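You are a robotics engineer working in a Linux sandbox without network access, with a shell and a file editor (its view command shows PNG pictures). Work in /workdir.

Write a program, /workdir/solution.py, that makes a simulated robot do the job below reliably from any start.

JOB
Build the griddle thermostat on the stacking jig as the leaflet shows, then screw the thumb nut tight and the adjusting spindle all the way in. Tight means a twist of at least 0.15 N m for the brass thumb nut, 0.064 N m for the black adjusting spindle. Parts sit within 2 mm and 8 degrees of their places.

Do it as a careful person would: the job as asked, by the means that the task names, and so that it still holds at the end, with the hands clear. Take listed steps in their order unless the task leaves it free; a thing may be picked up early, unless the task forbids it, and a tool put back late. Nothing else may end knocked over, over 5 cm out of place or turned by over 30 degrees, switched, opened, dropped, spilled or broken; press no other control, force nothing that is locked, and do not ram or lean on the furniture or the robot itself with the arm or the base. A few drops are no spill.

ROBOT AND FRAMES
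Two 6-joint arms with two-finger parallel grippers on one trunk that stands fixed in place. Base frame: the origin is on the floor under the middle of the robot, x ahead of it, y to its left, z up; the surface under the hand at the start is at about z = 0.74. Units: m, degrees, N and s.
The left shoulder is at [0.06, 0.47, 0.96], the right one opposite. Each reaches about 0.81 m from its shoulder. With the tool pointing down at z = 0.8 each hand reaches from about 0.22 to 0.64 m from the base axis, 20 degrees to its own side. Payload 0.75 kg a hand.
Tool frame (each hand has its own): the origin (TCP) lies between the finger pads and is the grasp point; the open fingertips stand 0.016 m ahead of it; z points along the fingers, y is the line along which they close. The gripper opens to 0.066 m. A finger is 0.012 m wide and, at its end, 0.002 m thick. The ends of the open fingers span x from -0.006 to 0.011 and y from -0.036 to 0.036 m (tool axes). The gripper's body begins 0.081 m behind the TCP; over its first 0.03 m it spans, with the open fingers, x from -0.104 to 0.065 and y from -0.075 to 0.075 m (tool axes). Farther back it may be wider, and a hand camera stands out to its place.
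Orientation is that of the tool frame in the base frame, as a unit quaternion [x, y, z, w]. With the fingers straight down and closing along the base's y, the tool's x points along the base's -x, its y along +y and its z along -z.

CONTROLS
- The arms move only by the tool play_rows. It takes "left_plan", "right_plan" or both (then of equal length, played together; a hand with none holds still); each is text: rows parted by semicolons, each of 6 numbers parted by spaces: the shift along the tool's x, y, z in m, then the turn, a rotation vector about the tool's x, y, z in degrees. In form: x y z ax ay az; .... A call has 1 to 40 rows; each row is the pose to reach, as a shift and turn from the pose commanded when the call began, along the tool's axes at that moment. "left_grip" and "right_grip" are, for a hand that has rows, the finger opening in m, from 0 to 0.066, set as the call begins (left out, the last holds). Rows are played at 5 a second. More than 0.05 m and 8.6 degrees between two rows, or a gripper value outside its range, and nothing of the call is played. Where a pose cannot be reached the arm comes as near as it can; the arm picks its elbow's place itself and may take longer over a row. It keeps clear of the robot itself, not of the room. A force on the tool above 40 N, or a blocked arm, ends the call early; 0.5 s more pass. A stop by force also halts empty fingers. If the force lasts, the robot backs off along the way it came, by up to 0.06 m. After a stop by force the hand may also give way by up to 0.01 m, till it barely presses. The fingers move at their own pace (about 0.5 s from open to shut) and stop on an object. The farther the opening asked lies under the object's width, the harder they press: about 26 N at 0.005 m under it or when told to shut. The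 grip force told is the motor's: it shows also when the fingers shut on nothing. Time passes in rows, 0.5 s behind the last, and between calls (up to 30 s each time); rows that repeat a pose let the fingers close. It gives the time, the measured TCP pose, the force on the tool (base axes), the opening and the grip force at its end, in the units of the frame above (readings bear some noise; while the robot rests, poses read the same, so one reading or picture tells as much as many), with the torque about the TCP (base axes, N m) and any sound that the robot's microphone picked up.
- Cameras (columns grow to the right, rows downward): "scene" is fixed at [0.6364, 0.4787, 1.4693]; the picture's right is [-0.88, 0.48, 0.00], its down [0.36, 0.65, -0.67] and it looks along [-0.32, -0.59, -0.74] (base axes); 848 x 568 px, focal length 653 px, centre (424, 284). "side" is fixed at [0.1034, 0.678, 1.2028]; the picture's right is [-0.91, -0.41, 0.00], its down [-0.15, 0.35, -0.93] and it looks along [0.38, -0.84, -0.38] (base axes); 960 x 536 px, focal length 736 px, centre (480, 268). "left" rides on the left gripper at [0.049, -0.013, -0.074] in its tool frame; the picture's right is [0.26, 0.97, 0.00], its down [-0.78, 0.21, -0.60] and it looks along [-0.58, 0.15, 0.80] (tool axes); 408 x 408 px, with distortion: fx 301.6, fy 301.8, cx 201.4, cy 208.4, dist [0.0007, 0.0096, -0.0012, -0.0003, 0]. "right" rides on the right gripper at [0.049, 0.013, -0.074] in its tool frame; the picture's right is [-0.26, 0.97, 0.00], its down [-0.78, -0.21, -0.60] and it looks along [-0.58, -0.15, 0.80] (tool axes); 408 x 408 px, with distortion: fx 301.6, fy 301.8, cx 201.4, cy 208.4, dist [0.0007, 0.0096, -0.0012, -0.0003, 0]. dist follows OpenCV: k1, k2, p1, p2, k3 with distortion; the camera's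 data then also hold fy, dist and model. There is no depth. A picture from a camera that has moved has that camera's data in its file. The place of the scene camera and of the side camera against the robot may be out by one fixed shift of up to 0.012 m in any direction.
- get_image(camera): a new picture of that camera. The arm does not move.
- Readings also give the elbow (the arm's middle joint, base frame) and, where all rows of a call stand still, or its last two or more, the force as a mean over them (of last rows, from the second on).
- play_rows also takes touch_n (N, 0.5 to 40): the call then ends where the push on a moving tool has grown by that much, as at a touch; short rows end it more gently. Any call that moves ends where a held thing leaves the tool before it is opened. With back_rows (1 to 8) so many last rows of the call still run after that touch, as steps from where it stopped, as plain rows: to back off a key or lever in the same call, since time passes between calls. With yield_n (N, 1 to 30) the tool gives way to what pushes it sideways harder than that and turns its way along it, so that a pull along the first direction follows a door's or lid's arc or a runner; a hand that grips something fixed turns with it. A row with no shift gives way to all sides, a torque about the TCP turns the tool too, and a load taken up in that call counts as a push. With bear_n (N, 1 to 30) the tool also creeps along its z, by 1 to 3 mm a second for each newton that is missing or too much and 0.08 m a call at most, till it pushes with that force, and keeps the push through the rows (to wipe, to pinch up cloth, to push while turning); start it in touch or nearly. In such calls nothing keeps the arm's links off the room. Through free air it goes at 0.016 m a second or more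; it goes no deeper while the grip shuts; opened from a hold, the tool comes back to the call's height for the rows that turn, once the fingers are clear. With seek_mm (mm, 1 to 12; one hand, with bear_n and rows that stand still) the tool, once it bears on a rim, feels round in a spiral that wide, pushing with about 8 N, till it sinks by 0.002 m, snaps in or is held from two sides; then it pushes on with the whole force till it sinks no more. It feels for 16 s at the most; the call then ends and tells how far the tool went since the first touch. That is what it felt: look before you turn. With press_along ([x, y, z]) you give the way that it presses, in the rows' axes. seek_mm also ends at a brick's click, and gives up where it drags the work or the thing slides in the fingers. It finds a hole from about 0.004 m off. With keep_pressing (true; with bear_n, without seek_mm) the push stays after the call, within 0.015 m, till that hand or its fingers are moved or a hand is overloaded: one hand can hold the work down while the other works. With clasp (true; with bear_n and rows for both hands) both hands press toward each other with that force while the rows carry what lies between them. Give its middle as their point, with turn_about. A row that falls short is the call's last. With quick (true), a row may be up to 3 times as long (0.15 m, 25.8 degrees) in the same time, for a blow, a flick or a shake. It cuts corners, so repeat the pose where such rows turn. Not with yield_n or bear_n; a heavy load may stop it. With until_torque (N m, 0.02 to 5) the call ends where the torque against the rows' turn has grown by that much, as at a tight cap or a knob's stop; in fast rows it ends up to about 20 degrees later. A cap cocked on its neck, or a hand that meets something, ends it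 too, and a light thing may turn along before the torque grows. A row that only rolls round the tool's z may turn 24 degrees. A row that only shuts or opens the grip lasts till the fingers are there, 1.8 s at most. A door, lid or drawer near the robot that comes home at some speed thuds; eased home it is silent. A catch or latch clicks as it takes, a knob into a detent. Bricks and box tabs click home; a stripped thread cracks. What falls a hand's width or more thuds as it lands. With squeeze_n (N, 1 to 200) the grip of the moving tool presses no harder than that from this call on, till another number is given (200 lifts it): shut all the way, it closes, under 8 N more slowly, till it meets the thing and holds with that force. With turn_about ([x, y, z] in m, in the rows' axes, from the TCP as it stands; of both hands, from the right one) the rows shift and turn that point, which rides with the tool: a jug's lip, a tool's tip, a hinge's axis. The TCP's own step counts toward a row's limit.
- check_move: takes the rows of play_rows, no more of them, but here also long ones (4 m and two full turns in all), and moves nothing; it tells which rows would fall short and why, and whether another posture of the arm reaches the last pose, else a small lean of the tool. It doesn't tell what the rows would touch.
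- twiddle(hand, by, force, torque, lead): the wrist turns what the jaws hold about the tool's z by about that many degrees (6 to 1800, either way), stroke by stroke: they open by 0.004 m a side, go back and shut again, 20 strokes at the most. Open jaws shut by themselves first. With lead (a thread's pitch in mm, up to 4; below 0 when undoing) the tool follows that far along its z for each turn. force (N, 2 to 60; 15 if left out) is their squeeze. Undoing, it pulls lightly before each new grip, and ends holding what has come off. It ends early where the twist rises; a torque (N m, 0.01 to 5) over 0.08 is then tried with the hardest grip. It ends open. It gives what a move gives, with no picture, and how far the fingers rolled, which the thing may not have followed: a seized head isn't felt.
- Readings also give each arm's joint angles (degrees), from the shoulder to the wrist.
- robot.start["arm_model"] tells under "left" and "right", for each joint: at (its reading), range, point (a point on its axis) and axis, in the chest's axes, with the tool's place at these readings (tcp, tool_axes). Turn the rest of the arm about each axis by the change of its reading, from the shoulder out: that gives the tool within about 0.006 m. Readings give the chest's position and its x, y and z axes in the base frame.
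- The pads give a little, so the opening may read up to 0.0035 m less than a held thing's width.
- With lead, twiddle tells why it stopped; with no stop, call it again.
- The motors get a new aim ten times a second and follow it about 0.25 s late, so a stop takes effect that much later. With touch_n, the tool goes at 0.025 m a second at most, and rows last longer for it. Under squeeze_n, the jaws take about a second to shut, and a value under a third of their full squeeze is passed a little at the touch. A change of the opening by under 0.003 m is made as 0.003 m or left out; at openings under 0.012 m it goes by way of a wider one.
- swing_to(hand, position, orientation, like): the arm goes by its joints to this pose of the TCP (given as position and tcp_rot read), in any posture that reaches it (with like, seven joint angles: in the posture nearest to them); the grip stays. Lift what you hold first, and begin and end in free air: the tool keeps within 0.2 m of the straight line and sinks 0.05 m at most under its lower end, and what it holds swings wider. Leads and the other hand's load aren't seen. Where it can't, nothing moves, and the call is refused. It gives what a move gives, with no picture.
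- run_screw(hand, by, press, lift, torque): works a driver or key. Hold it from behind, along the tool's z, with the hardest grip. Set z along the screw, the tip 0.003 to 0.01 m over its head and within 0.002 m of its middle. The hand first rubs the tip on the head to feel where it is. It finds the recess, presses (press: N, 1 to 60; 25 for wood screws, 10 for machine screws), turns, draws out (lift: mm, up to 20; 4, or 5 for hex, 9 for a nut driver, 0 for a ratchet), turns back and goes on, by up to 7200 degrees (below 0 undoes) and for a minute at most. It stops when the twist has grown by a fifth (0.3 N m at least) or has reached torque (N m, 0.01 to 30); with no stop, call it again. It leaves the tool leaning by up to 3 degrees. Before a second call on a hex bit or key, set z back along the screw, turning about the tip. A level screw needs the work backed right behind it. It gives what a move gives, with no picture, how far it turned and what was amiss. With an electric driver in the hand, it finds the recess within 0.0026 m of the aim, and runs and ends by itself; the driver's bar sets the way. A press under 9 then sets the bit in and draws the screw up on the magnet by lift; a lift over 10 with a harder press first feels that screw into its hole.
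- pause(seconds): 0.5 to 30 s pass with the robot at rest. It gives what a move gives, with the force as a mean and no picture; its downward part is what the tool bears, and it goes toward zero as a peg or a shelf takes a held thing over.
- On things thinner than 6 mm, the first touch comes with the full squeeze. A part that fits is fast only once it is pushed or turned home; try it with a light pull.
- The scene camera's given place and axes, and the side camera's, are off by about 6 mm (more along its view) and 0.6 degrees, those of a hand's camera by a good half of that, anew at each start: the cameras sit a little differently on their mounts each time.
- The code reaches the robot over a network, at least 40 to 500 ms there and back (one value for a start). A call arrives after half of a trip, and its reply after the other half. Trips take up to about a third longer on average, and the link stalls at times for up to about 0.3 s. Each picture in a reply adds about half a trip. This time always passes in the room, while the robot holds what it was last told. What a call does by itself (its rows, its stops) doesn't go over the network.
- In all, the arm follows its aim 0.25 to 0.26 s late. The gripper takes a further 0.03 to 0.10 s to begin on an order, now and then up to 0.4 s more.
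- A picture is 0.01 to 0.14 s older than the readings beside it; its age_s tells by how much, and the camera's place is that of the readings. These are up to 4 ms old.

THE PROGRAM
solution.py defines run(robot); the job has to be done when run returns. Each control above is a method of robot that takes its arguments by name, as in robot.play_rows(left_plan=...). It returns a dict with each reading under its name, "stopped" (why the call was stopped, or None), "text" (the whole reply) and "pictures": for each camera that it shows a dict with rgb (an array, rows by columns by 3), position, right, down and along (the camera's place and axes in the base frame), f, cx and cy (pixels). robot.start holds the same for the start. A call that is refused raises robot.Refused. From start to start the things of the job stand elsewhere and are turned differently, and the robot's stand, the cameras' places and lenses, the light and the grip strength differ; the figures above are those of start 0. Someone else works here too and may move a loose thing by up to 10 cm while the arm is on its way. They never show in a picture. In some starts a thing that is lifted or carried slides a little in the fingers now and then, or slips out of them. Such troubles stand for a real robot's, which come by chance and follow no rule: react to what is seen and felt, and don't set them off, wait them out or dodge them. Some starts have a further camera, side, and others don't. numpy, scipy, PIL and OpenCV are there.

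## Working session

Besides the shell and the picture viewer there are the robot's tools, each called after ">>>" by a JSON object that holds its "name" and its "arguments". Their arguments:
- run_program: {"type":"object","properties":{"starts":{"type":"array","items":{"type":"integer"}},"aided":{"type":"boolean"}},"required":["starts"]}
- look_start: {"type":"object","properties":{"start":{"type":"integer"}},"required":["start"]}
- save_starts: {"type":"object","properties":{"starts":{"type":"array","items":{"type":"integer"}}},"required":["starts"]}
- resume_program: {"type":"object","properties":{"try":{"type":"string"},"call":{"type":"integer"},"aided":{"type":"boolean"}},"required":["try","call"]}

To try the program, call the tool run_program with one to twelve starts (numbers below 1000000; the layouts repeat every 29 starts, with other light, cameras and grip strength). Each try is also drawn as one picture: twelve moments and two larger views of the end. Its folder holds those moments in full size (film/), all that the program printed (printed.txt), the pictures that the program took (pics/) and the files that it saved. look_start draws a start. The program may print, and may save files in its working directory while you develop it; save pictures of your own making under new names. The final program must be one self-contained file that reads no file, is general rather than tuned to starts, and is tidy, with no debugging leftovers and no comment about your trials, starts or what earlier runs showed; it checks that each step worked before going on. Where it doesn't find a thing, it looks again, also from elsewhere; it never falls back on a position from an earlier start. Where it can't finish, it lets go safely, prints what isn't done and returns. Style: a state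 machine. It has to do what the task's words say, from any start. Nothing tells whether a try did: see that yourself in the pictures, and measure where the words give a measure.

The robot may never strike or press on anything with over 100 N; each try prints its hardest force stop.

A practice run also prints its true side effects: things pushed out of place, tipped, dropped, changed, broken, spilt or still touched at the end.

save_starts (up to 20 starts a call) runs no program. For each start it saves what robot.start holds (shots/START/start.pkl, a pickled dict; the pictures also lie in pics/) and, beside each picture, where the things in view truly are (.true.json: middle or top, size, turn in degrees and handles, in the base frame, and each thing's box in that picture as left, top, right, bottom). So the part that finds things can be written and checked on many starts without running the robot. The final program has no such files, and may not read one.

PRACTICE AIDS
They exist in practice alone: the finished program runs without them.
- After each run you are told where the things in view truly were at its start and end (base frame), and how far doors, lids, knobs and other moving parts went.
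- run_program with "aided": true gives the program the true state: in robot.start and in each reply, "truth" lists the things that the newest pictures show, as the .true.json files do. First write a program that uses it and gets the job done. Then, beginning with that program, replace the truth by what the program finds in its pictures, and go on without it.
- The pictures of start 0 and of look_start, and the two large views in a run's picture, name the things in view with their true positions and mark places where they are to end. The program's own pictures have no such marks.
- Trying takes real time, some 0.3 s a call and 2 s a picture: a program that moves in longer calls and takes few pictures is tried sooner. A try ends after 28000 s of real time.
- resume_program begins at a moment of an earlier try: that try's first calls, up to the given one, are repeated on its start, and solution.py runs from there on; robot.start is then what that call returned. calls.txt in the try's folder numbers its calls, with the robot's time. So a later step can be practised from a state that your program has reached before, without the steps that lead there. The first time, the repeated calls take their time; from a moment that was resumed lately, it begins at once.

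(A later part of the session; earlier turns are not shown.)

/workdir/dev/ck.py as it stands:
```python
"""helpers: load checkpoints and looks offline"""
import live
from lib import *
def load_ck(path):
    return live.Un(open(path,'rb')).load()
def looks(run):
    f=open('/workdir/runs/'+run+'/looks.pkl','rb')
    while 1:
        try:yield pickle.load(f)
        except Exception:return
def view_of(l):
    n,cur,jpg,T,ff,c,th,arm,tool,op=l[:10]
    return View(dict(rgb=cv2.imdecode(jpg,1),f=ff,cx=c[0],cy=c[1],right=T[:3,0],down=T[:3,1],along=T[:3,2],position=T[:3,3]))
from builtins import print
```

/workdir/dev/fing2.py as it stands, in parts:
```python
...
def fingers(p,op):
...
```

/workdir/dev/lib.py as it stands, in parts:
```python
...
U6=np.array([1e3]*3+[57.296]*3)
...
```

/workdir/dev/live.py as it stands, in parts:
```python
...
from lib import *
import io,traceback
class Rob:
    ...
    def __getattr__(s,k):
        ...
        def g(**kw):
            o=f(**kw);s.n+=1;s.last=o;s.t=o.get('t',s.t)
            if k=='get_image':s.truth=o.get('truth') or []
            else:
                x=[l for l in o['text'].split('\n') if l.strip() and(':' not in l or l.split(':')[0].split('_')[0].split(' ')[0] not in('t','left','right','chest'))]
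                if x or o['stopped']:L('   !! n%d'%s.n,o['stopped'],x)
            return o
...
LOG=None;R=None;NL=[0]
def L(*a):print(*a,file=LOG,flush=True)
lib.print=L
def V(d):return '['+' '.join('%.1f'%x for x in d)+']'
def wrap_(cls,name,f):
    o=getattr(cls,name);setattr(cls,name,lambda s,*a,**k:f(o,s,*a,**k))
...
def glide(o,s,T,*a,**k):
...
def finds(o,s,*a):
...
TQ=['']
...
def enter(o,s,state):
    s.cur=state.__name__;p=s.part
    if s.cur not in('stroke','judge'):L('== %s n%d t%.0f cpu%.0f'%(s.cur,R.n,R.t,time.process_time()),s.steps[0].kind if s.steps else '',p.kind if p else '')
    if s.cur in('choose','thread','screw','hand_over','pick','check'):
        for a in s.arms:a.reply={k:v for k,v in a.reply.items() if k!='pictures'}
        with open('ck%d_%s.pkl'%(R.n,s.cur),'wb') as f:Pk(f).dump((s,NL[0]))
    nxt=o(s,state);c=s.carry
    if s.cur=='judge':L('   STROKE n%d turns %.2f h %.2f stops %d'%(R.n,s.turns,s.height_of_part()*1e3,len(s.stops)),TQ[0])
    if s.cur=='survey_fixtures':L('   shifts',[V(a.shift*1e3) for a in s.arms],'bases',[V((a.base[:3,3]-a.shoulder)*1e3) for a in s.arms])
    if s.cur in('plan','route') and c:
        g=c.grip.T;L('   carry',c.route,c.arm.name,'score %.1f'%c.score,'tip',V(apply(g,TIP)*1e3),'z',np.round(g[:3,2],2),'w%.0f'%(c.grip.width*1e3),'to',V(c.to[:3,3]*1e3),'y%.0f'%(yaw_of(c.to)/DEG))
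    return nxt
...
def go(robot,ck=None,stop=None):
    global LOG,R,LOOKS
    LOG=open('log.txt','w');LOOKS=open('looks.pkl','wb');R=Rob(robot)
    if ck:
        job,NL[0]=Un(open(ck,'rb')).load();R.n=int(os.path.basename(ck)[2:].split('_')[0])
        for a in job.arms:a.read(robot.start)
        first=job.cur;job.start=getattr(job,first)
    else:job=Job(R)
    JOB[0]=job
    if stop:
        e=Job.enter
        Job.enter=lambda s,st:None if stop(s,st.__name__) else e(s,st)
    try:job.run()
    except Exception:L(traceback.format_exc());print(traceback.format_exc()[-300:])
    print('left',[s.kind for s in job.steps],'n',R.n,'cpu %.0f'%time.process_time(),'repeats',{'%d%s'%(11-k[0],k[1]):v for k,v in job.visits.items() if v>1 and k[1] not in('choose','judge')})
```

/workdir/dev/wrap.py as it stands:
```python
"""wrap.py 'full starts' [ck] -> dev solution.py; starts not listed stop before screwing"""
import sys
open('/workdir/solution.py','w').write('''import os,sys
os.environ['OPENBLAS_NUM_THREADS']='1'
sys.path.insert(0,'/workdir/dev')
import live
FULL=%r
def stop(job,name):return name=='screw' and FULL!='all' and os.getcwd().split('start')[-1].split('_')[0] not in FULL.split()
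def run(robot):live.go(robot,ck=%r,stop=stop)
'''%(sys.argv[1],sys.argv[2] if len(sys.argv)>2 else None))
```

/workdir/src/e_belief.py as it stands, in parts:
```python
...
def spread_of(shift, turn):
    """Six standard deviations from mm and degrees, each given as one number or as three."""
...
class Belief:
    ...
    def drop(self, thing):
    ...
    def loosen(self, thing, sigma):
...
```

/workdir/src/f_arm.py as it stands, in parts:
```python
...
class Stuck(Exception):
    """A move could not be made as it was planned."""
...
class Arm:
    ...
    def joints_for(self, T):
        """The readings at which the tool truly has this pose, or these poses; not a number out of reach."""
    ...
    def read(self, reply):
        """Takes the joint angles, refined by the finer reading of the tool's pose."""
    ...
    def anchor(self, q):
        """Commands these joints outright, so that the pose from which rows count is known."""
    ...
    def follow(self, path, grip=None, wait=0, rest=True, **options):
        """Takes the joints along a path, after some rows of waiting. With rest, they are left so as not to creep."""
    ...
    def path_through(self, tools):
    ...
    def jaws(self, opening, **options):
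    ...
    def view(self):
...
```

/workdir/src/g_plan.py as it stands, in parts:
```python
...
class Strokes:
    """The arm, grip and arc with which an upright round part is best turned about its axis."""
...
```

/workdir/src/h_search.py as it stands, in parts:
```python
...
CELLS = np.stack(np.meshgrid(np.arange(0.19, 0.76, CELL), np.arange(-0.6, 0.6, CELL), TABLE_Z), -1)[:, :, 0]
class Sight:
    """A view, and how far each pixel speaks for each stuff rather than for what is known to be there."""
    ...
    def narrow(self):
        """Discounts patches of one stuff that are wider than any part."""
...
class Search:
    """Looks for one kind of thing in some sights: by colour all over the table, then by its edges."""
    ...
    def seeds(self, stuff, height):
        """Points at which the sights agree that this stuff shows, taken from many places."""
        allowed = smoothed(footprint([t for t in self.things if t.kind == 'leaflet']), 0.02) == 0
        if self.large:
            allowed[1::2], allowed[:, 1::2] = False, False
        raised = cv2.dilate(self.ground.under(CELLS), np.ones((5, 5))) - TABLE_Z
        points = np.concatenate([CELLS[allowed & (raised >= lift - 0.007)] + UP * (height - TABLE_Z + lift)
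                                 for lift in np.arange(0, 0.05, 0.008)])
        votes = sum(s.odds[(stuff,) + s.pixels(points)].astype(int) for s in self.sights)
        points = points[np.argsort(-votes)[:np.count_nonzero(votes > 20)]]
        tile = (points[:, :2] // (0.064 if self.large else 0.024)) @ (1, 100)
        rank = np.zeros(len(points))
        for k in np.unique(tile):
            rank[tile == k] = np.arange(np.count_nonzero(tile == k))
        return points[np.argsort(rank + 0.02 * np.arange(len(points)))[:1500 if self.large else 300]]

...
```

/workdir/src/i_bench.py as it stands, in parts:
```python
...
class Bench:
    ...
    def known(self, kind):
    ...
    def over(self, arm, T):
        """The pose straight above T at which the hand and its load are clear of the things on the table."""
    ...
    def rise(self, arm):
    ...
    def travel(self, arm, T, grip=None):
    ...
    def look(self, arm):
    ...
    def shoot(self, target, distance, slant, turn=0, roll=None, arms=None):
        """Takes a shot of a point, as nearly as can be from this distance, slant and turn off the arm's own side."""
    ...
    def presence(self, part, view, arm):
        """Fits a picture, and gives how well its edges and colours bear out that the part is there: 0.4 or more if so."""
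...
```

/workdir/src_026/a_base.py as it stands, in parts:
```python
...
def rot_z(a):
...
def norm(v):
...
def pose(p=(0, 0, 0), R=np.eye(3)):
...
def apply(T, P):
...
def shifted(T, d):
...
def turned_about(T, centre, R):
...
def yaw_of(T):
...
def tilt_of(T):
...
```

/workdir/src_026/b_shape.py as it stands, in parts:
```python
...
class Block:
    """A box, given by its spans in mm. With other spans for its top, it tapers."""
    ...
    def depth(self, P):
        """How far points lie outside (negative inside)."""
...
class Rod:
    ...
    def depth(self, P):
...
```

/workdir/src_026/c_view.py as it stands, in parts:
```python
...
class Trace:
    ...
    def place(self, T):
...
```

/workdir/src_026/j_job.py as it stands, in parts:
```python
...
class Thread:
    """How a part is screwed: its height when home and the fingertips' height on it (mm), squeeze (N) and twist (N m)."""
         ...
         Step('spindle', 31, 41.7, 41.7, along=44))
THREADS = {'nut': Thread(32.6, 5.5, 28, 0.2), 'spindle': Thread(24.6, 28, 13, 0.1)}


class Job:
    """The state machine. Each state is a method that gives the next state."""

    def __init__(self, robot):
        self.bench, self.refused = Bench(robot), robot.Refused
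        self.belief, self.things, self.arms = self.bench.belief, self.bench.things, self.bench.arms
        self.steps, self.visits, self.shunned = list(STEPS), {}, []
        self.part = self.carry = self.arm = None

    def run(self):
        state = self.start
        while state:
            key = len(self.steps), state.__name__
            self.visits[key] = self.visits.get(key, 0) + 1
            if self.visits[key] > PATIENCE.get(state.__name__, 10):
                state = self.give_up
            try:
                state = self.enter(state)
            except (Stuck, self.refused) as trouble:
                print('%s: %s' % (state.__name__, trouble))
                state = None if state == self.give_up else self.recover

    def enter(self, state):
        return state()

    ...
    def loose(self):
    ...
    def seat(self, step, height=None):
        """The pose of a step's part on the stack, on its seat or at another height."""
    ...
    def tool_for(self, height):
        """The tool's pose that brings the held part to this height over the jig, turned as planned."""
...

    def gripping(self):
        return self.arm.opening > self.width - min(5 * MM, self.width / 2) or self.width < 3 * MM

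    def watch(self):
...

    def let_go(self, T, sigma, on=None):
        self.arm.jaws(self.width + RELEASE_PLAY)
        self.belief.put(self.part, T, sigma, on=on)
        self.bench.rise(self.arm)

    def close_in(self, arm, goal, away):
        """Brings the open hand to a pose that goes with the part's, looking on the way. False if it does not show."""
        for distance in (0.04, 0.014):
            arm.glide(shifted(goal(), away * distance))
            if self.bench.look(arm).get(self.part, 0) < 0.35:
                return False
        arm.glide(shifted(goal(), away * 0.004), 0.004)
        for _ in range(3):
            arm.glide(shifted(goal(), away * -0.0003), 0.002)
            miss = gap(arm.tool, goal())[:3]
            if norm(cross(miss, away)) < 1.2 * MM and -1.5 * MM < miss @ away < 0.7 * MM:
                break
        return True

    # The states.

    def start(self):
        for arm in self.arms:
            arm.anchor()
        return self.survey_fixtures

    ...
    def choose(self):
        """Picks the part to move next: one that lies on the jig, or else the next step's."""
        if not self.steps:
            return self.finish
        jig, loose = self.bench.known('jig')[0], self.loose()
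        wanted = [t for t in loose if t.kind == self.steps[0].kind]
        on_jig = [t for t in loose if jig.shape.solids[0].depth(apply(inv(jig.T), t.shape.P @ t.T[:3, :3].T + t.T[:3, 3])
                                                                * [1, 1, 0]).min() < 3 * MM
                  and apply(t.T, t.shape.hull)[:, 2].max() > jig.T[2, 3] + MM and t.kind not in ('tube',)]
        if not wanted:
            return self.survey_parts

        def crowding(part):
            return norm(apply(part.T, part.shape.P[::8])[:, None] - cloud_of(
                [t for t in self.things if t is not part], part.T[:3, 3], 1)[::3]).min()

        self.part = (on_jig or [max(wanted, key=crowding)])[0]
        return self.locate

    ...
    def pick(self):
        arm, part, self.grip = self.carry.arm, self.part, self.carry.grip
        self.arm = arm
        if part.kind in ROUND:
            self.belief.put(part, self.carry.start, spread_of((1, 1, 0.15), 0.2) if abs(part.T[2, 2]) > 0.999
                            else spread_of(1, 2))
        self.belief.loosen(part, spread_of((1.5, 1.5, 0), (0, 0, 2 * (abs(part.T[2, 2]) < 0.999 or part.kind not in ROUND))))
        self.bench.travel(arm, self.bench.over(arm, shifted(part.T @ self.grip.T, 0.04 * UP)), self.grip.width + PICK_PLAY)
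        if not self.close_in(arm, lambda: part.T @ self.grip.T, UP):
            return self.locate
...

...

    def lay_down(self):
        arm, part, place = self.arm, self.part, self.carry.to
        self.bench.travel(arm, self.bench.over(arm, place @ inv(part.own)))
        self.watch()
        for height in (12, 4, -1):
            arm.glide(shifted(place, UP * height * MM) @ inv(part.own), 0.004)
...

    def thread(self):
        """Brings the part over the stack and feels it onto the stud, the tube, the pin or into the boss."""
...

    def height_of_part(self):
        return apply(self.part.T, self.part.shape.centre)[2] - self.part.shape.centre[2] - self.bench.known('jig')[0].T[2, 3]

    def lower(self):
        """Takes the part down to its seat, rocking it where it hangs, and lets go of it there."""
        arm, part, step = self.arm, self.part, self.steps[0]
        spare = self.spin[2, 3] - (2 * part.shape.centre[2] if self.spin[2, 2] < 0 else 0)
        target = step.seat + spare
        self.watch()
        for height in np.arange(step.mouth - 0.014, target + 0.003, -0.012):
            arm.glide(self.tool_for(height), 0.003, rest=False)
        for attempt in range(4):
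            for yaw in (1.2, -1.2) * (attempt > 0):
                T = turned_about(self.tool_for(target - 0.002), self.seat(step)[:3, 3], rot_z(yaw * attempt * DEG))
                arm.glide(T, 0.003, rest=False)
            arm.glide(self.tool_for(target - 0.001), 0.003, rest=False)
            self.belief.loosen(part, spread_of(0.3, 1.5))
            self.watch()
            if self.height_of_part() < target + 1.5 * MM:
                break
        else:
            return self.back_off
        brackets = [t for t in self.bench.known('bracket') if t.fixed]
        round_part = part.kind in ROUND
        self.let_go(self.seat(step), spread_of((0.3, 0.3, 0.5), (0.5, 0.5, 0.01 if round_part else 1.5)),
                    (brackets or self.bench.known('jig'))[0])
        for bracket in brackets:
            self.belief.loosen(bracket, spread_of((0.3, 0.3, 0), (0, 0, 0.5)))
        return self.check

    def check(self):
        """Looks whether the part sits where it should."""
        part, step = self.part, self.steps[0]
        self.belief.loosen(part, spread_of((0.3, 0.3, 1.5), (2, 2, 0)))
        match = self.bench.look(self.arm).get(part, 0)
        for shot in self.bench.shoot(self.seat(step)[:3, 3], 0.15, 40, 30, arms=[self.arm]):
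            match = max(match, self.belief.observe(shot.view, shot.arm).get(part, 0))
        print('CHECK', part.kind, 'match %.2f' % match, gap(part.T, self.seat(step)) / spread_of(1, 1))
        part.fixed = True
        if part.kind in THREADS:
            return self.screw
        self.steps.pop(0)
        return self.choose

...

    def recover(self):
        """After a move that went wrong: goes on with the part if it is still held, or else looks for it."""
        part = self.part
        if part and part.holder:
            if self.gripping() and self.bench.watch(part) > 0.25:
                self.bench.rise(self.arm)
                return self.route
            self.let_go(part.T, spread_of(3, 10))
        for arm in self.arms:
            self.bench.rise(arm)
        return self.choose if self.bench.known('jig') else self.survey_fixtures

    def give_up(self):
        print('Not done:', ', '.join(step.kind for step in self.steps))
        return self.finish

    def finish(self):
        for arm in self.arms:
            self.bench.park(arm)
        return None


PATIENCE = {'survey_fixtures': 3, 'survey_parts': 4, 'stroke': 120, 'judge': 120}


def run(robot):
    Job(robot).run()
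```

```bash
cd /workdir && python3 - <<'EOF'
def sub(f,a,b,n=1):
    s=open(f).read();assert s.count(a)>=1,(f,a);open(f,'w').write(s.replace(a,b) if n==0 else s.replace(a,b,n))
def between(f,a,b,new):
    s=open(f).read();i=s.index(a);j=s.index(b,i);open(f,'w').write(s[:i]+new+s[j:])
F='src/h_search.py'
sub(F,'''        points = np.concatenate([CELLS[allowed & (raised >= lift - 0.007)] + UP * (height - TABLE_Z + lift)
                                 for lift in np.arange(0, 0.05, 0.008)])
''','''        highest = np.where(raised > MM, raised + 0.009, MM)
        points = np.concatenate([CELLS[allowed & (lift < highest)] + UP * (height - TABLE_Z + lift)
                                 for lift in np.arange(0, 0.05, 0.008)])
''')
F='src/j_job.py'
sub(F,"THREADS = {'nut': Thread(32.6, 5.5, 28, 0.2), 'spindle': Thread(24.6, 28, 13, 0.1)}","THREADS = {'nut': Thread(32.6, 6.5, 28, 0.2), 'spindle': Thread(24.6, 28.5, 12, 0.1)}")
between(F,"    def run(self):","    def enter(",'''    def run(self):
        state = self.start
        while state:
            key = len(self.steps), state.__name__
            self.visits[key] = self.visits.get(key, 0) + 1
            if self.visits[key] > PATIENCE.get(state.__name__, 10):
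                state = self.give_up
            try:
                state = self.enter(state)
            except (Stuck, self.refused) as trouble:
                print('%s: %s' % (state.__name__, trouble))
                state = {self.give_up: self.finish, self.finish: None}.get(state, self.recover)

''')
sub(F,'''    def gripping(self):''','''    def height_of_part(self):
        """The height over the jig of the part's underside at its hole, whichever way up it is."""
        middle = self.part.shape.centre * UP if self.part.kind in TWO_ENDED else 0 * UP
        return apply(self.part.T, middle)[2] - middle[2] - self.bench.known('jig')[0].T[2, 3]

    def over_seat(self):
        """Whether the part is the next one of the stack and is at least on its way down to its seat."""
        step = self.steps[0]
        return (self.part.kind == step.kind and self.height_of_part() < step.top + 0.004
                and norm(self.part.T[:2, 3] - self.seat(step)[:2, 3]) < 0.005)

    def gripping(self):''')
between(F,"    def let_go(","    def close_in(",'''    def let_go(self, T, sigma, on=None):
        self.arm.jaws(self.width + RELEASE_PLAY)
        self.belief.put(self.part, T, sigma, on=on)
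        self.bench.rise(self.arm)

    def leave_on_stack(self):
        brackets = [t for t in self.bench.known('bracket') if t.fixed]
        self.let_go(self.seat(self.steps[0]), spread_of(0.3, (0.5, 0.5, 0.01 if self.part.kind in ROUND else 2)),
                    (brackets or self.bench.known('jig'))[0])
        for bracket in brackets:
            self.belief.loosen(bracket, spread_of((0.3, 0.3, 0), (0, 0, 0.5)))

    def set_down(self, place):
        arm, part = self.arm, self.part
        self.bench.travel(arm, self.bench.over(arm, place @ inv(part.own)))
        self.watch()
        for height in (12, 4, -1):
            arm.glide(shifted(place, UP * height * MM) @ inv(part.own), 0.004)
        self.let_go(shifted(place, (part.T[:3, 3] - place[:3, 3]) * [1, 1, 0]), spread_of((1, 1, 0.3), (0.5, 0.5, 2)))

''')
sub(F,"            arm.anchor()\n","            arm.anchor(arm.q)\n")
between(F,"        jig, loose = self.bench.known('jig')[0], self.loose()","        if not wanted:",'''        jig, loose = self.bench.known('jig')[0], self.loose()
        wanted = [t for t in loose if t.kind == self.steps[0].kind]
        on_jig = [t for t in loose if JIG_ROOM.depth(apply(inv(jig.T) @ t.T, t.shape.P)).min() < 0]
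''')
sub(F,"class Job:",'''JIG_ROOM = Block((-44, 76), (-27, 27), (0, 80), None)


class Job:''')
sub(F,"'spindle': Thread(24.6, 28.5, 12, 0.1)}\n\n\nJIG_ROOM","'spindle': Thread(24.6, 28.5, 12, 0.1)}\nJIG_ROOM")
sub(F,"        self.arm = arm\n        if part.kind in ROUND:","        self.arm, self.source = arm, self.carry.start\n        if part.kind in ROUND:")
between(F,"    def lay_down(self):","    def thread(self):",'''    def lay_down(self):
        self.set_down(self.carry.to)
        return self.choose

''')
between(F,"    def height_of_part(self):\n        return","    def recover(self):",'''    def lower(self):
        """Takes the part down to its seat, rocks it where it hangs, and lets go of it there or well on its way."""
        arm, step = self.arm, self.steps[0]
        target = step.seat + self.spin[2, 3] - (2 * self.part.shape.centre[2] if self.spin[2, 2] < 0 else 0)
        self.watch()
        hangs = 0
        while hangs < 3 and self.height_of_part() > target + 1.2 * MM:
            height = self.height_of_part()
            T = self.tool_for(max(height - 0.007, target - 0.0025))
            for yaw in (hangs, -hangs, 0) if hangs else (0,):
                arm.glide(turned_about(T, self.seat(step)[:3, 3], rot_z(1.5 * yaw * DEG)), 0.003, rest=False)
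            if self.height_of_part() > max(height - 2 * MM, target + 1.2 * MM):
                hangs += 1
                self.watch()
        self.watch()
        if self.height_of_part() > step.mouth - (7 if step.kind == 'spindle' else 2.5) * MM:
            return self.back_off
        self.leave_on_stack()
        return self.check

    def check(self):
        """Looks from two sides whether the part sits on the stack as it should. If not, it is sought."""
        arm, part, step = self.arm, self.part, self.steps[0]
        self.belief.loosen(part, spread_of((0.2, 0.2, 2.5), (3, 3, 0)))
        signs = [self.bench.presence(part, arm.view(), arm)]
        for turn in (30, -30):
            signs += [self.bench.presence(part, shot.view, arm)
                      for shot in self.bench.shoot(part.T[:3, 3], 0.15, 40, turn, arms=[arm])]
            off = gap(part.T, self.seat(step))
            if np.mean(signs[-2:]) > 0.4 and off[2] < 3.5 * MM and (part.kind in ROUND or abs(off[5]) < 7 * DEG):
                part.fixed = True
                return self.screw if part.kind in THREADS else self.next_step
        return self.give_up if part.fixed else self.locate

    def next_step(self):
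        self.steps.pop(0)
        self.part = None
        return self.choose

    def screw(self):
        """Brings the open hand round the nut or the spindle, at the start of its arc."""
        part, thread = self.part, THREADS[self.part.kind]
        self.strokes = Strokes(self.arms, part.kind, self.seat(self.steps[0], thread.home), thread.hold,
                               [t for t in self.things if t is not part])
        self.arm = arm = self.strokes.arm
        self.turns, self.heights, self.gently = 0.0, [], False
        self.bench.travel(arm, self.bench.over(arm, shifted(self.along_arc()[0], 0.04 * UP)), self.strokes.opening)
        return self.stroke if self.close_in(arm, lambda: self.along_arc()[0], UP) else self.check

    def along_arc(self, sink=0.0):
        return self.strokes.tools(self.seat(self.steps[0], self.height_of_part() - sink)[:3, 3])

    def stroke(self):
        """Turns the part by one arc and goes back with open jaws.

        A long stroke ends where the part resists. Near home the strokes are short and go on while the fingers slip,
        so that their squeeze sets the twist.
        """
        arm, part, thread = self.arm, self.part, THREADS[self.part.kind]
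        short, self.gently = self.gently or self.height_of_part() < thread.home + 0.5 * MM, False
        try:
            arm.follow(arm.path_through(self.along_arc(0.0015)[1:8 if short else None]), 0, wait=6, rest=False,
                       squeeze_n=thread.squeeze, **({} if short else {'until_torque': thread.twist}))
        except Stuck as stop:
            if 'torque' not in str(stop):
                raise
            self.gently = True
        tools = self.along_arc()
        here = np.abs(arm.joints_for(tools) - arm.q).sum(1).argmin()
        arm.follow(arm.path_through(tools[here::-1]), self.strokes.opening, wait=4, rest=False)
        turns = (self.strokes.arc[0] - self.strokes.arc[here]) / (2 * np.pi)
        self.turns += turns
        part.own = shifted(part.own, -UP * np.clip(self.height_of_part() - thread.home, 0, turns * thread.pitch))
        self.belief.loosen(part, spread_of((0.05, 0.05, 0.4), (0.2, 0.2, 0)))
        return self.judge

    def judge(self):
        """Looks how far down the part is. It is tight when it is home and no longer follows the fingers."""
        if self.bench.look(self.arm).get(self.part, 0) < 0.3:
            raise Stuck('the %s does not show' % self.part.kind)
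        height = self.height_of_part()
        self.heights.append((self.turns, height))
        idle = self.turns - max([0] + [turns for turns, was in self.heights if was > height + 0.35 * MM])
        self.gently |= idle > 0.75
        if idle < 1.15:
            return self.stroke
        self.bench.rise(self.arm)
        return self.next_step if height < THREADS[self.part.kind].home + 1.5 * MM else self.check

''')
between(F,"    def recover(self):","    def finish(self):",'''    def recover(self):
        """After a move that went wrong: goes on with the part if it is still held, or else looks for it."""
        part, arm = self.part, self.arm
        if part and part.holder:
            arm = self.arm = part.holder
            if self.gripping() and self.bench.watch(part) > 0.25:
                inside = self.over_seat() and self.height_of_part() < self.steps[0].mouth - 2.5 * MM
                return self.lower if inside else self.back_off
            if self.over_seat():
                self.leave_on_stack()
                return self.check
            self.let_go(part.T, spread_of(3, 10))
        elif part and part.fixed:
            arm.jaws(GRIPS[part.kind][0].width + PICK_PLAY)
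        for arm in self.arms:
            self.bench.rise(arm)
        if part and part.fixed:
            return self.check
        return self.choose if self.bench.known('jig') else self.survey_fixtures

    def give_up(self):
        """Says what is not done, and puts a part that is still in a hand back where it was taken."""
        print('Not done:', ', '.join(step.kind for step in self.steps))
        if self.part and self.part.holder:
            self.set_down(self.source)
        return self.finish

''')
sub(F,"PATIENCE = {'survey_fixtures': 3, 'survey_parts': 4, 'stroke': 120, 'judge': 120}","PATIENCE = {'survey_fixtures': 3, 'survey_parts': 4, 'choose': 20, 'locate': 15, 'stroke': 150, 'judge': 150}")
F='dev/live.py'
sub(F,"def L(*a):print(*a,file=LOG,flush=True)","def L(*a):\n    if LOG is None:return print(*a)\n    if LOG.tell()>3e6:os._exit(1)\n    print(*a,file=LOG,flush=True)")
sub(F,"'turns %.2f h %.2f stops %d'%(R.n" if 0 else "stops %d'%(R.n,s.turns,s.height_of_part()*1e3,len(s.stops)),TQ[0])","gently %d'%(R.n,s.turns,s.height_of_part()*1e3,s.gently),TQ[0]) if s.part else 0")
sub(F,"    if s.cur=='survey_fixtures':","    if s.cur=='check':L('CHECK',p.kind,V(gap(p.T,s.seat(s.steps[0]))*U6),nxt.__name__)\n    if s.cur=='survey_fixtures':")
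sub(F,"TQ=['']","def presence(o,s,*a):\n    r=o(s,*a);L('     presence %.2f'%r);return r\nwrap_(Bench,'presence',presence)\nTQ=['']")
sub(F,"not in('stroke','judge'):L('== ","not in('stroke','judge','next_step'):L('== ")
sub(F,"k[1] not in('choose','judge')","k[1] not in('choose','judge','plan','locate')")
sub(F,"if k=='get_image':s.truth","if k=='get_image':s.truth")
EOF
sed -n '/def dip/,/def lower/p' src/j_job.py | head -30; grep -n "centre" src/j_job.py
```

```text
    def dip(self, mouth):
        """Lines the part up by the finest joints and lowers it by the shoulder alone. True if it went past the mouth."""
        arm, part = self.arm, self.part
        lead = self.steps[0].lead + (2 * part.shape.centre if self.spin[2, 2] < 0 else 0)
        for trims_left in range(5, -1, -1):
            point = apply(part.T, lead)
            J = arm.effect(point)[:3, :6]
            third = max((2, 3, 4), key=lambda k: abs(np.linalg.det(J[:, [0, 1, k]])) * (0.2 if k == 2 else 1))
            J = J[:, [0, 1, third]]
            turn = np.linalg.solve(J, mouth - point)
            miss, height = (np.abs(turn) * norm(J.T))[::2], point[2] - mouth[2]
            if not trims_left or miss.max() < 0.45 * MM and height > 0.3 * MM:
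                break
            q = arm.q.copy()
            q[[0, third]] += turn[::2] * (miss > 0.3 * MM)
            height += J[2, ::2] @ turn[::2]
            if height < 0.8 * MM:
                q[1] += (2.5 * MM - height) / J[2, 1]
            arm.follow([q])
        q = arm.q.copy()
        q[1] -= (height + 4.5 * MM) / J[2, 1]
        arm.follow(np.linspace(arm.q, q, 5)[1:], rest=False)
        return apply(part.T, lead)[2] < mouth[2] - 1.7 * MM

    def lower(self):
79:        middle = self.part.shape.centre * UP if self.part.kind in TWO_ENDED else 0 * UP
277:        lead = self.steps[0].lead + (2 * part.shape.centre if self.spin[2, 2] < 0 else 0)
301:        target = step.seat + self.spin[2, 3] - (2 * self.part.shape.centre[2] if self.spin[2, 2] < 0 else 0)
```

```bash
cd /workdir && python3 - <<'EOF'
def sub(f,a,b,n=1):
    s=open(f).read();assert s.count(a)>=1,(f,a);open(f,'w').write(s.replace(a,b) if n==0 else s.replace(a,b,n))
sub('src/j_job.py',"while hangs < 3 and self.height_of_part() > target + 1.2 * MM:","while hangs < 3 and self.height_of_part() > target + (1.2 + 1.5 * hangs) * MM:")
sub('dev/live.py',"'cpu %.0f'%time.process_time(),","'cpu %.0f'%time.process_time(),'MB',resource.getrusage(0).ru_maxrss>>10,")
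sub('dev/live.py',"import io,traceback","import io,traceback,resource")
EOF
python3 dev/wrap.py all && cd dev && OPENBLAS_NUM_THREADS=1 python3 -c "import live" && python3 -m pyflakes ../src/j_job.py 2>&1 | head -3; cat > t27.py <<'EOF'
from ck import *
# smoke test of Search with seated parts on recorded looks
j,n=load_ck('/workdir/runs/026_start38/ck135_choose.pkl');LK=list(looks('026_start38'));p=j.part;j.belief.drop(p)
S=[]
for l in LK[103:105]:
    v=view_of(l);B=[PLATFORM]+[(t.shape,t.T,t) for t in j.things]+[(s,l[8]@pose([0,k*l[9]/2,0]),None) for k in FINGERS for s in FINGERS[k]]
    S.append(Sight(v,B));S[-1].narrow()
for kind in('bimetal','bracket','ring','bridge'):
  for f in Search(kind,S,j.things,np.random.default_rng(0)).finds()[:2]:print(kind,f.T[:3,3],yaw_of(f.T)/DEG,tilt_of(f.T)/DEG,f.colour,f.edges)
EOF
OPENBLAS_NUM_THREADS=1 python3 t27.py
```

```text
python3.13: No module named pyflakesTraceback (most recent call last):
  File "/workdir/dev/t27.py", line 9, in <module>
    for f in Search(kind,S,j.things,np.random.default_rng(0)).finds()[:2]:print(kind,f.T[:3,3],yaw_of(f.T)/DEG,tilt_of(f.T)/DEG,f.colour,f.edges)
             ~~~~~~~~~~~~~~~~~~~~~~~~~~~~~~~~~~~~~~~~~~~~~~~~~~~~~~^^
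  File "/workdir/dev/live.py", line 26, in <lambda>
    o=getattr(cls,name);setattr(cls,name,lambda s,*a,**k:f(o,s,*a,**k))
                                                         ~^^^^^^^^^^^^
  File "/workdir/dev/live.py", line 47, in finds
    if JOB[0].cur=='locate':L('     finds',' | '.join('%s y%.0f t%.0f c%.2f e%.2f w%.2f'%(V(apply(f.T,s.shape.centre)*1e3),yaw_of(f.T)/DEG,tilt_of(f.T)/DEG,f.colour,f.edges,f.worth) for f in F[:3]))
       ^^^^^^^^^^
AttributeError: 'NoneType' object has no attribute 'cur'
```

```bash
cd /workdir/dev && sed -i 's/    return live.Un(open(path,.rb.)).load()/    r=live.Un(open(path,"rb")).load();live.JOB[0]=r[0];return r/' ck.py && sed -i 's/    if LOG is None:return print(\*a)/    if LOG is None:return/' live.py && OPENBLAS_NUM_THREADS=1 python3 t27.py
```

```text
bimetal [ 0.5  -0.01  0.76] -92.34886762092285 0.1564197132196362 0.4915313270181117 0.7309347291026361
bimetal [ 0.5  -0.01  0.76] -92.31762600109691 0.9571356646259489 0.49129083395475115 0.730586200264361
```

>>> {"name": "run_program", "arguments": {"starts": [59,60,62,67,69,70,74,75,76,84]}}

```text
start 59: the program ran to its end; ended at 1843 s after 760 calls; force stops 0; side effects: none; picture: runs/027_start59/film.png
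truly, at the start (base frame, m): stud bracket middle [0.507, -0.122, 0.762], turned -155.0 degrees; grey bimetal strip middle [0.43, 0.177, 0.762], turned -90.0 degrees; brown ceramic tube middle [0.427, 0.052, 0.753], turned 12.0 degrees; white ceramic ring middle [0.475, 0.071, 0.744], turned 49.0 degrees; brass contact spring middle [0.472, 0.184, 0.762], turned -90.0 degrees; white ceramic ring middle [0.364, -0.276, 0.744], turned 97.0 degrees; copper contact spring middle [0.31, 0.068, 0.746], turned 100.0 degrees; white ceramic ring middle [0.586, -0.061, 0.744], turned -68.0 degrees; steel top bridge middle [0.475, -0.23, 0.763], turned -69.0 degrees; brass thumb nut middle [0.217, -0.056, 0.746], turned -111.0 degrees; black adjusting spindle middle [0.349, -0.04, 0.749], turned -94.0 degrees; leaflet middle [0.742, -0.035, 0.873], turned -84.0 degrees
truly, at the end (base frame, m): stud bracket middle [0.492, -0.025, 0.776], turned -91.0 degrees; grey bimetal strip middle [0.492, -0.029, 0.761], turned -91.0 degrees; brown ceramic tube middle [0.492, -0.009, 0.771], turned -125.0 degrees; white ceramic ring middle [0.492, -0.01, 0.78], turned 99.0 degrees; brass contact spring middle [0.492, -0.017, 0.771], turned -92.0 degrees; white ceramic ring middle [0.492, -0.01, 0.762], turned 17.0 degrees; copper contact spring middle [0.492, -0.022, 0.778], turned -92.0 degrees; white ceramic ring middle [0.492, -0.01, 0.771], turned -52.0 degrees; steel top bridge middle [0.491, -0.037, 0.789], turned -91.0 degrees; brass thumb nut middle [0.492, -0.009, 0.792], turned -84.0 degrees; black adjusting spindle middle [0.491, -0.053, 0.795], turned -11.0 degrees
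left [] n 760 cpu 105 MB 267 repeats {'9stroke': 25, '10stroke': 25}

start 60: the program ran to its end; ended at 684 s after 251 calls; force stops 0; side effects: none; picture: runs/027_start60/film.png
truly, at the start (base frame, m): stud bracket middle [0.294, -0.009, 0.762], turned -78.0 degrees; grey bimetal strip middle [0.48, 0.177, 0.762], turned -90.0 degrees; brown ceramic tube middle [0.337, -0.104, 0.753], turned -9.0 degrees; white ceramic ring middle [0.432, -0.106, 0.744], turned 156.0 degrees; brass contact spring middle [0.522, 0.184, 0.762], turned -90.0 degrees; white ceramic ring middle [0.574, -0.345, 0.744], turned -7.0 degrees; copper contact spring middle [0.407, 0.078, 0.746], turned 101.0 degrees; white ceramic ring middle [0.631, -0.171, 0.744], turned -107.0 degrees; steel top bridge middle [0.526, -0.233, 0.763], turned -86.0 degrees; brass thumb nut middle [0.475, -0.059, 0.746], turned -174.0 degrees; black adjusting spindle middle [0.394, -0.2, 0.749], turned -9.0 degrees
truly, at the end (base frame, m): stud bracket middle [0.543, -0.025, 0.776], turned -90.0 degrees; grey bimetal strip middle [0.539, -0.024, 0.764], turned -68.0 degrees; brown ceramic tube middle [0.337, -0.104, 0.753], turned -9.0 degrees; white ceramic ring middle [0.432, -0.106, 0.744], turned 156.0 degrees; brass contact spring middle [0.522, 0.184, 0.762], turned -90.0 degrees; white ceramic ring middle [0.574, -0.345, 0.744], turned -7.0 degrees; copper contact spring middle [0.407, 0.078, 0.746], turned 101.0 degrees; white ceramic ring middle [0.631, -0.171, 0.744], turned -107.0 degrees; steel top bridge middle [0.526, -0.233, 0.763], turned -86.0 degrees; brass thumb nut middle [0.475, -0.059, 0.746], turned -174.0 degrees; black adjusting spindle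 middle [0.394, -0.2, 0.749], turned -9.0 degrees
left ['bimetal', 'tube', 'ring', 'brass', 'ring', 'copper', 'ring', 'bridge', 'nut', 'spindle'] n 251 cpu 158 MB 264 repeats {}

start 62: the program ran to its end; ended at 1903 s after 754 calls; force stops 0; side effects: none; picture: runs/027_start62/film.png
truly, at the start (base frame, m): stud bracket middle [0.586, -0.26, 0.762], turned 76.0 degrees; grey bimetal strip middle [0.43, 0.177, 0.762], turned -90.0 degrees; brown ceramic tube middle [0.381, -0.347, 0.753], turned 25.0 degrees; white ceramic ring middle [0.305, 0.015, 0.744], turned 142.0 degrees; brass contact spring middle [0.472, 0.184, 0.762], turned -90.0 degrees; white ceramic ring middle [0.371, -0.246, 0.744], turned 19.0 degrees; copper contact spring middle [0.327, 0.108, 0.746], turned 133.0 degrees; white ceramic ring middle [0.416, 0.038, 0.744], turned -12.0 degrees; steel top bridge middle [0.462, -0.236, 0.763], turned -81.0 degrees; brass thumb nut middle [0.387, -0.131, 0.746], turned 86.0 degrees; black adjusting spindle middle [0.587, -0.004, 0.749], turned -158.0 degrees
truly, at the end (base frame, m): stud bracket middle [0.492, -0.025, 0.776], turned -91.0 degrees; grey bimetal strip middle [0.492, -0.029, 0.761], turned -91.0 degrees; brown ceramic tube middle [0.492, -0.009, 0.771], turned -126.0 degrees; white ceramic ring middle [0.492, -0.01, 0.762], turned 18.0 degrees; brass contact spring middle [0.492, -0.017, 0.771], turned -90.0 degrees; white ceramic ring middle [0.492, -0.01, 0.771], turned 18.0 degrees; copper contact spring middle [0.492, -0.022, 0.778], turned -90.0 degrees; white ceramic ring middle [0.491, -0.01, 0.78], turned -17.0 degrees; steel top bridge middle [0.491, -0.037, 0.789], turned -91.0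 degrees; brass thumb nut middle [0.492, -0.009, 0.792], turned -142.0 degrees; black adjusting spindle middle [0.49, -0.053, 0.795], turned -25.0 degrees
left [] n 754 cpu 96 MB 266 repeats {'9pick': 2, '9stroke': 23, '10check': 2, '10screw': 2, '10stroke': 26}

start 67: the program ran to its end; ended at 1895 s after 777 calls; force stops 0; side effects: none; picture: runs/027_start67/film.png
truly, at the start (base frame, m): stud bracket middle [0.313, -0.191, 0.762], turned 34.0 degrees; grey bimetal strip middle [0.43, 0.177, 0.762], turned -90.0 degrees; brown ceramic tube middle [0.414, -0.039, 0.753], turned 109.0 degrees; white ceramic ring middle [0.338, 0.016, 0.744], turned -153.0 degrees; brass contact spring middle [0.472, 0.184, 0.762], turned -90.0 degrees; white ceramic ring middle [0.474, 0.07, 0.744], turned 19.0 degrees; copper contact spring middle [0.565, -0.047, 0.746], turned 105.0 degrees; white ceramic ring middle [0.59, -0.124, 0.744], turned -95.0 degrees; steel top bridge middle [0.462, -0.235, 0.763], turned -80.0 degrees; brass thumb nut middle [0.333, -0.385, 0.746], turned 122.0 degrees; black adjusting spindle middle [0.582, -0.206, 0.749], turned 122.0 degrees; leaflet middle [0.758, -0.019, 0.873], turned -90.0 degrees
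truly, at the end (base frame, m): stud bracket middle [0.492, -0.025, 0.776], turned -91.0 degrees; grey bimetal strip middle [0.492, -0.029, 0.761], turned -91.0 degrees; brown ceramic tube middle [0.492, -0.009, 0.771], turned 105.0 degrees; white ceramic ring middle [0.492, -0.009, 0.762], turned -163.0 degrees; brass contact spring middle [0.492, -0.017, 0.771], turned -91.0 degrees; white ceramic ring middle [0.492, -0.009, 0.78], turned 65.0 degrees; copper contact spring middle [0.492, -0.021, 0.778], turned -92.0 degrees; white ceramic ring middle [0.493, -0.009, 0.771], turned -79.0 degrees; steel top bridge middle [0.491, -0.036, 0.789], turned -91.0 degrees; brass thumb nut middle [0.492, -0.009, 0.792], turned 143.0 degrees; black adjusting spindle middle [0.49, -0.052, 0.795], turned 155.0 degrees
left [] n 777 cpu 102 MB 265 repeats {'6pick': 2, '6route': 2, '9stroke': 26, '10pick': 2, '10route': 2, '10stroke': 23}

start 69: the program ran to its end; ended at 1917 s after 814 calls; force stops 0; side effects: none; picture: runs/027_start69/film.png
truly, at the start (base frame, m): stud bracket middle [0.396, 0.013, 0.762], turned -151.0 degrees; grey bimetal strip middle [0.43, 0.177, 0.762], turned -90.0 degrees; brown ceramic tube middle [0.535, 0.062, 0.753], turned -50.0 degrees; white ceramic ring middle [0.372, -0.25, 0.744], turned 91.0 degrees; brass contact spring middle [0.483, 0.185, 0.762], turned -93.0 degrees; white ceramic ring middle [0.581, -0.041, 0.744], turned 0.0 degrees; copper contact spring middle [0.398, -0.118, 0.746], turned 20.0 degrees; white ceramic ring middle [0.579, -0.1, 0.744], turned -76.0 degrees; steel top bridge middle [0.48, -0.233, 0.763], turned -94.0 degrees; brass thumb nut middle [0.264, -0.135, 0.746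], turned 92.0 degrees; black adjusting spindle middle [0.56, -0.227, 0.752], turned 124.0 degrees
truly, at the end (base frame, m): stud bracket middle [0.492, -0.025, 0.776], turned -91.0 degrees; grey bimetal strip middle [0.492, -0.029, 0.761], turned -91.0 degrees; brown ceramic tube middle [0.492, -0.009, 0.771], turned -19.0 degrees; white ceramic ring middle [0.492, -0.009, 0.762], turned 18.0 degrees; brass contact spring middle [0.492, -0.017, 0.771], turned -90.0 degrees; white ceramic ring middle [0.492, -0.01, 0.78], turned 61.0 degrees; copper contact spring middle [0.492, -0.022, 0.778], turned -91.0 degrees; white ceramic ring middle [0.492, -0.01, 0.771], turned -78.0 degrees; steel top bridge middle [0.491, -0.036, 0.789], turned -91.0 degrees; brass thumb nut middle [0.492, -0.009, 0.792], turned 114.0 degrees; black adjusting spindle middle [0.49, -0.052, 0.795], turned 158.0 degrees
left [] n 814 cpu 109 MB 264 repeats {'6pick': 2, '6route': 2, '6thread': 2, '9stroke': 28, '10pick': 2, '10route': 2, '10stroke': 28}

start 70: the program ran to its end; ended at 2283 s after 853 calls; force stops 0; side effects: none; picture: runs/027_start70/film.png
truly, at the start (base frame, m): stud bracket middle [0.39, -0.072, 0.762], turned -34.0 degrees; grey bimetal strip middle [0.435, 0.181, 0.762], turned -97.0 degrees; brown ceramic tube middle [0.382, 0.092, 0.753], turned -113.0 degrees; white ceramic ring middle [0.425, -0.398, 0.744], turned 130.0 degrees; brass contact spring middle [0.49, 0.184, 0.762], turned -90.0 degrees; white ceramic ring middle [0.594, -0.243, 0.744], turned -26.0 degrees; copper contact spring middle [0.387, 0.003, 0.746], turned 11.0 degrees; white ceramic ring middle [0.584, -0.334, 0.744], turned 2.0 degrees; steel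 top bridge middle [0.467, -0.229, 0.763], turned -85.0 degrees; brass thumb nut middle [0.323, -0.256, 0.746], turned 179.0 degrees; black adjusting spindle middle [0.539, 0.045, 0.749], turned 97.0 degrees
truly, at the end (base frame, m): stud bracket middle [0.492, -0.025, 0.776], turned -91.0 degrees; grey bimetal strip middle [0.492, -0.029, 0.761], turned -91.0 degrees; brown ceramic tube middle [0.492, -0.009, 0.771], turned -88.0 degrees; white ceramic ring middle [0.491, -0.01, 0.762], turned 25.0 degrees; brass contact spring middle [0.491, -0.017, 0.771], turned -89.0 degrees; white ceramic ring middle [0.491, -0.009, 0.78], turned -42.0 degrees; copper contact spring middle [0.492, -0.022, 0.778], turned -90.0 degrees; white ceramic ring middle [0.492, -0.01, 0.771], turned -57.0 degrees; steel top bridge middle [0.491, -0.036, 0.789], turned -91.0 degrees; brass thumb nut middle [0.492, -0.009, 0.792], turned 82.0 degrees; black adjusting spindle middle [0.49, -0.052, 0.795], turned -146.0 degrees
left [] n 853 cpu 111 MB 266 repeats {'5pick': 2, '9stroke': 29, '10pick': 2, '10route': 2, '10check': 3, '10screw': 3, '10stroke': 28}

start 74: the program ran to its end; ended at 1752 s after 758 calls; force stops 0; side effects: none; picture: runs/027_start74/film.png
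truly, at the start (base frame, m): stud bracket middle [0.359, -0.071, 0.762], turned 125.0 degrees; grey bimetal strip middle [0.436, 0.182, 0.762], turned -83.0 degrees; brown ceramic tube middle [0.364, 0.035, 0.753], turned -58.0 degrees; white ceramic ring middle [0.545, 0.073, 0.744], turned -157.0 degrees; brass contact spring middle [0.485, 0.186, 0.762], turned -93.0 degrees; white ceramic ring middle [0.271, -0.202, 0.744], turned 19.0 degrees; copper contact spring middle [0.451, -0.085, 0.746], turned -56.0 degrees; white ceramic ring middle [0.598, -0.163, 0.744], turned -89.0 degrees; steel top bridge middle [0.477, -0.217, 0.763], turned -100.0 degrees; brass thumb nut middle [0.3, -0.247, 0.746], turned 123.0 degrees; black adjusting spindle middle [0.404, -0.222, 0.749], turned -103.0 degrees
truly, at the end (base frame, m): stud bracket middle [0.492, -0.025, 0.776], turned -91.0 degrees; grey bimetal strip middle [0.492, -0.029, 0.761], turned -91.0 degrees; brown ceramic tube middle [0.492, -0.009, 0.771], turned -125.0 degrees; white ceramic ring middle [0.492, -0.009, 0.78], turned -151.0 degrees; brass contact spring middle [0.492, -0.017, 0.771], turned -91.0 degrees; white ceramic ring middle [0.492, -0.009, 0.771], turned 124.0 degrees; copper contact spring middle [0.492, -0.022, 0.778], turned -92.0 degrees; white ceramic ring middle [0.492, -0.01, 0.762], turned -83.0 degrees; steel top bridge middle [0.491, -0.036, 0.789], turned -91.0 degrees; brass thumb nut middle [0.492, -0.009, 0.792], turned 151.0 degrees; black adjusting spindle middle [0.49, -0.052, 0.795], turned 178.0 degrees
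left [] n 758 cpu 97 MB 266 repeats {'9pick': 2, '9stroke': 25, '10stroke': 22}

start 75: the program ran to its end; ended at 987 s after 417 calls; force stops 0; side effects: none; picture: runs/027_start75/film.png
truly, at the start (base frame, m): stud bracket middle [0.37, -0.289, 0.762], turned -117.0 degrees; grey bimetal strip middle [0.43, 0.177, 0.762], turned -90.0 degrees; brown ceramic tube middle [0.427, -0.019, 0.753], turned 40.0 degrees; white ceramic ring middle [0.354, 0.024, 0.744], turned 24.0 degrees; brass contact spring middle [0.472, 0.184, 0.762], turned -90.0 degrees; white ceramic ring middle [0.597, -0.053, 0.744], turned 176.0 degrees; copper contact spring middle [0.534, 0.047, 0.746], turned 122.0 degrees; white ceramic ring middle [0.417, -0.118, 0.744], turned 0.0 degrees; steel top bridge middle [0.486, -0.231, 0.76], turned -76.0 degrees; brass thumb nut middle [0.306, -0.06, 0.746], turned -160.0 degrees; black adjusting spindle middle [0.371, -0.376, 0.749], turned 106.0 degrees
truly, at the end (base frame, m): stud bracket middle [0.492, -0.025, 0.776], turned -90.0 degrees; grey bimetal strip middle [0.492, -0.029, 0.761], turned -89.0 degrees; brown ceramic tube middle [0.493, -0.009, 0.771], turned -18.0 degrees; white ceramic ring middle [0.492, -0.009, 0.762], turned -16.0 degrees; brass contact spring middle [0.492, -0.017, 0.771], turned -90.0 degrees; white ceramic ring middle [0.493, -0.009, 0.771], turned -163.0 degrees; copper contact spring middle [0.534, 0.048, 0.746], turned 122.0 degrees; white ceramic ring middle [0.417, -0.118, 0.744], turned 0.0 degrees; steel top bridge middle [0.486, -0.231, 0.76], turned -76.0 degrees; brass thumb nut middle [0.306, -0.06, 0.746], turned -160.0 degrees; black adjusting spindle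 middle [0.371, -0.376, 0.749], turned 106.0 degrees
left ['copper', 'ring', 'bridge', 'nut', 'spindle'] n 417 cpu 76 MB 266 repeats {'1pick': 2}

start 76: the program ran to its end; ended at 1727 s after 726 calls; force stops 0; side effects: none; picture: runs/027_start76/film.png
truly, at the start (base frame, m): stud bracket middle [0.565, -0.021, 0.762], turned -80.0 degrees; grey bimetal strip middle [0.43, 0.177, 0.762], turned -90.0 degrees; brown ceramic tube middle [0.41, 0.08, 0.753], turned 95.0 degrees; white ceramic ring middle [0.508, 0.076, 0.744], turned -36.0 degrees; brass contact spring middle [0.472, 0.184, 0.762], turned -90.0 degrees; white ceramic ring middle [0.34, -0.022, 0.744], turned -141.0 degrees; copper contact spring middle [0.355, -0.102, 0.746], turned 149.0 degrees; white ceramic ring middle [0.418, -0.323, 0.744], turned 132.0 degrees; steel top bridge middle [0.47, -0.227, 0.763], turned -97.0 degrees; brass thumb nut middle [0.496, -0.126, 0.746], turned -14.0 degrees; black adjusting spindle middle [0.407, -0.249, 0.749], turned -112.0 degrees
truly, at the end (base frame, m): stud bracket middle [0.492, -0.025, 0.776], turned -91.0 degrees; grey bimetal strip middle [0.492, -0.029, 0.761], turned -91.0 degrees; brown ceramic tube middle [0.492, -0.009, 0.771], turned -163.0 degrees; white ceramic ring middle [0.492, -0.009, 0.771], turned 3.0 degrees; brass contact spring middle [0.492, -0.017, 0.771], turned -91.0 degrees; white ceramic ring middle [0.492, -0.009, 0.762], turned -163.0 degrees; copper contact spring middle [0.491, -0.021, 0.778], turned -89.0 degrees; white ceramic ring middle [0.491, -0.009, 0.78], turned 14.0 degrees; steel top bridge middle [0.491, -0.037, 0.789], turned -91.0 degrees; brass thumb nut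 middle [0.492, -0.009, 0.792], turned -108.0 degrees; black adjusting spindle middle [0.49, -0.052, 0.795], turned 179.0 degrees
left [] n 726 cpu 97 MB 264 repeats {'9stroke': 23, '10stroke': 23}

start 84: the program ran to its end; ended at 1919 s after 813 calls; force stops 0; side effects: none; picture: runs/027_start84/film.png
truly, at the start (base frame, m): stud bracket middle [0.471, 0.103, 0.762], turned -80.0 degrees; grey bimetal strip middle [0.43, -0.023, 0.762], turned -90.0 degrees; brown ceramic tube middle [0.617, -0.225, 0.753], turned 74.0 degrees; white ceramic ring middle [0.385, -0.202, 0.744], turned 153.0 degrees; brass contact spring middle [0.472, -0.016, 0.762], turned -90.0 degrees; white ceramic ring middle [0.245, -0.366, 0.744], turned 28.0 degrees; copper contact spring middle [0.318, -0.115, 0.746], turned 42.0 degrees; white ceramic ring middle [0.382, -0.386, 0.744], turned 136.0 degrees; steel top bridge middle [0.46, -0.417, 0.762], turned -84.0 degrees; brass thumb nut middle [0.336, -0.257, 0.746], turned -130.0 degrees; black adjusting spindle middle [0.58, -0.19, 0.749], turned -96.0 degrees
truly, at the end (base frame, m): stud bracket middle [0.492, -0.225, 0.776], turned -91.0 degrees; grey bimetal strip middle [0.491, -0.228, 0.761], turned -90.0 degrees; brown ceramic tube middle [0.492, -0.209, 0.771], turned 126.0 degrees; brass contact spring middle [0.492, -0.217, 0.771], turned -91.0 degrees; white ceramic ring middle [0.492, -0.209, 0.762], turned -61.0 degrees; copper contact spring middle [0.492, -0.221, 0.778], turned -90.0 degrees; white ceramic ring middle [0.491, -0.209, 0.78], turned 141.0 degrees; steel top bridge middle [0.491, -0.236, 0.789], turned -91.0 degrees; brass thumb nut middle [0.492, -0.209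, 0.792], turned -28.0 degrees; black adjusting spindle middle [0.49, -0.252, 0.795], turned 180.0 degrees
left [] n 813 cpu 112 MB 270 repeats {'9stroke': 27, '10pick': 2, '10check': 4, '10screw': 4, '10stroke': 26}
```

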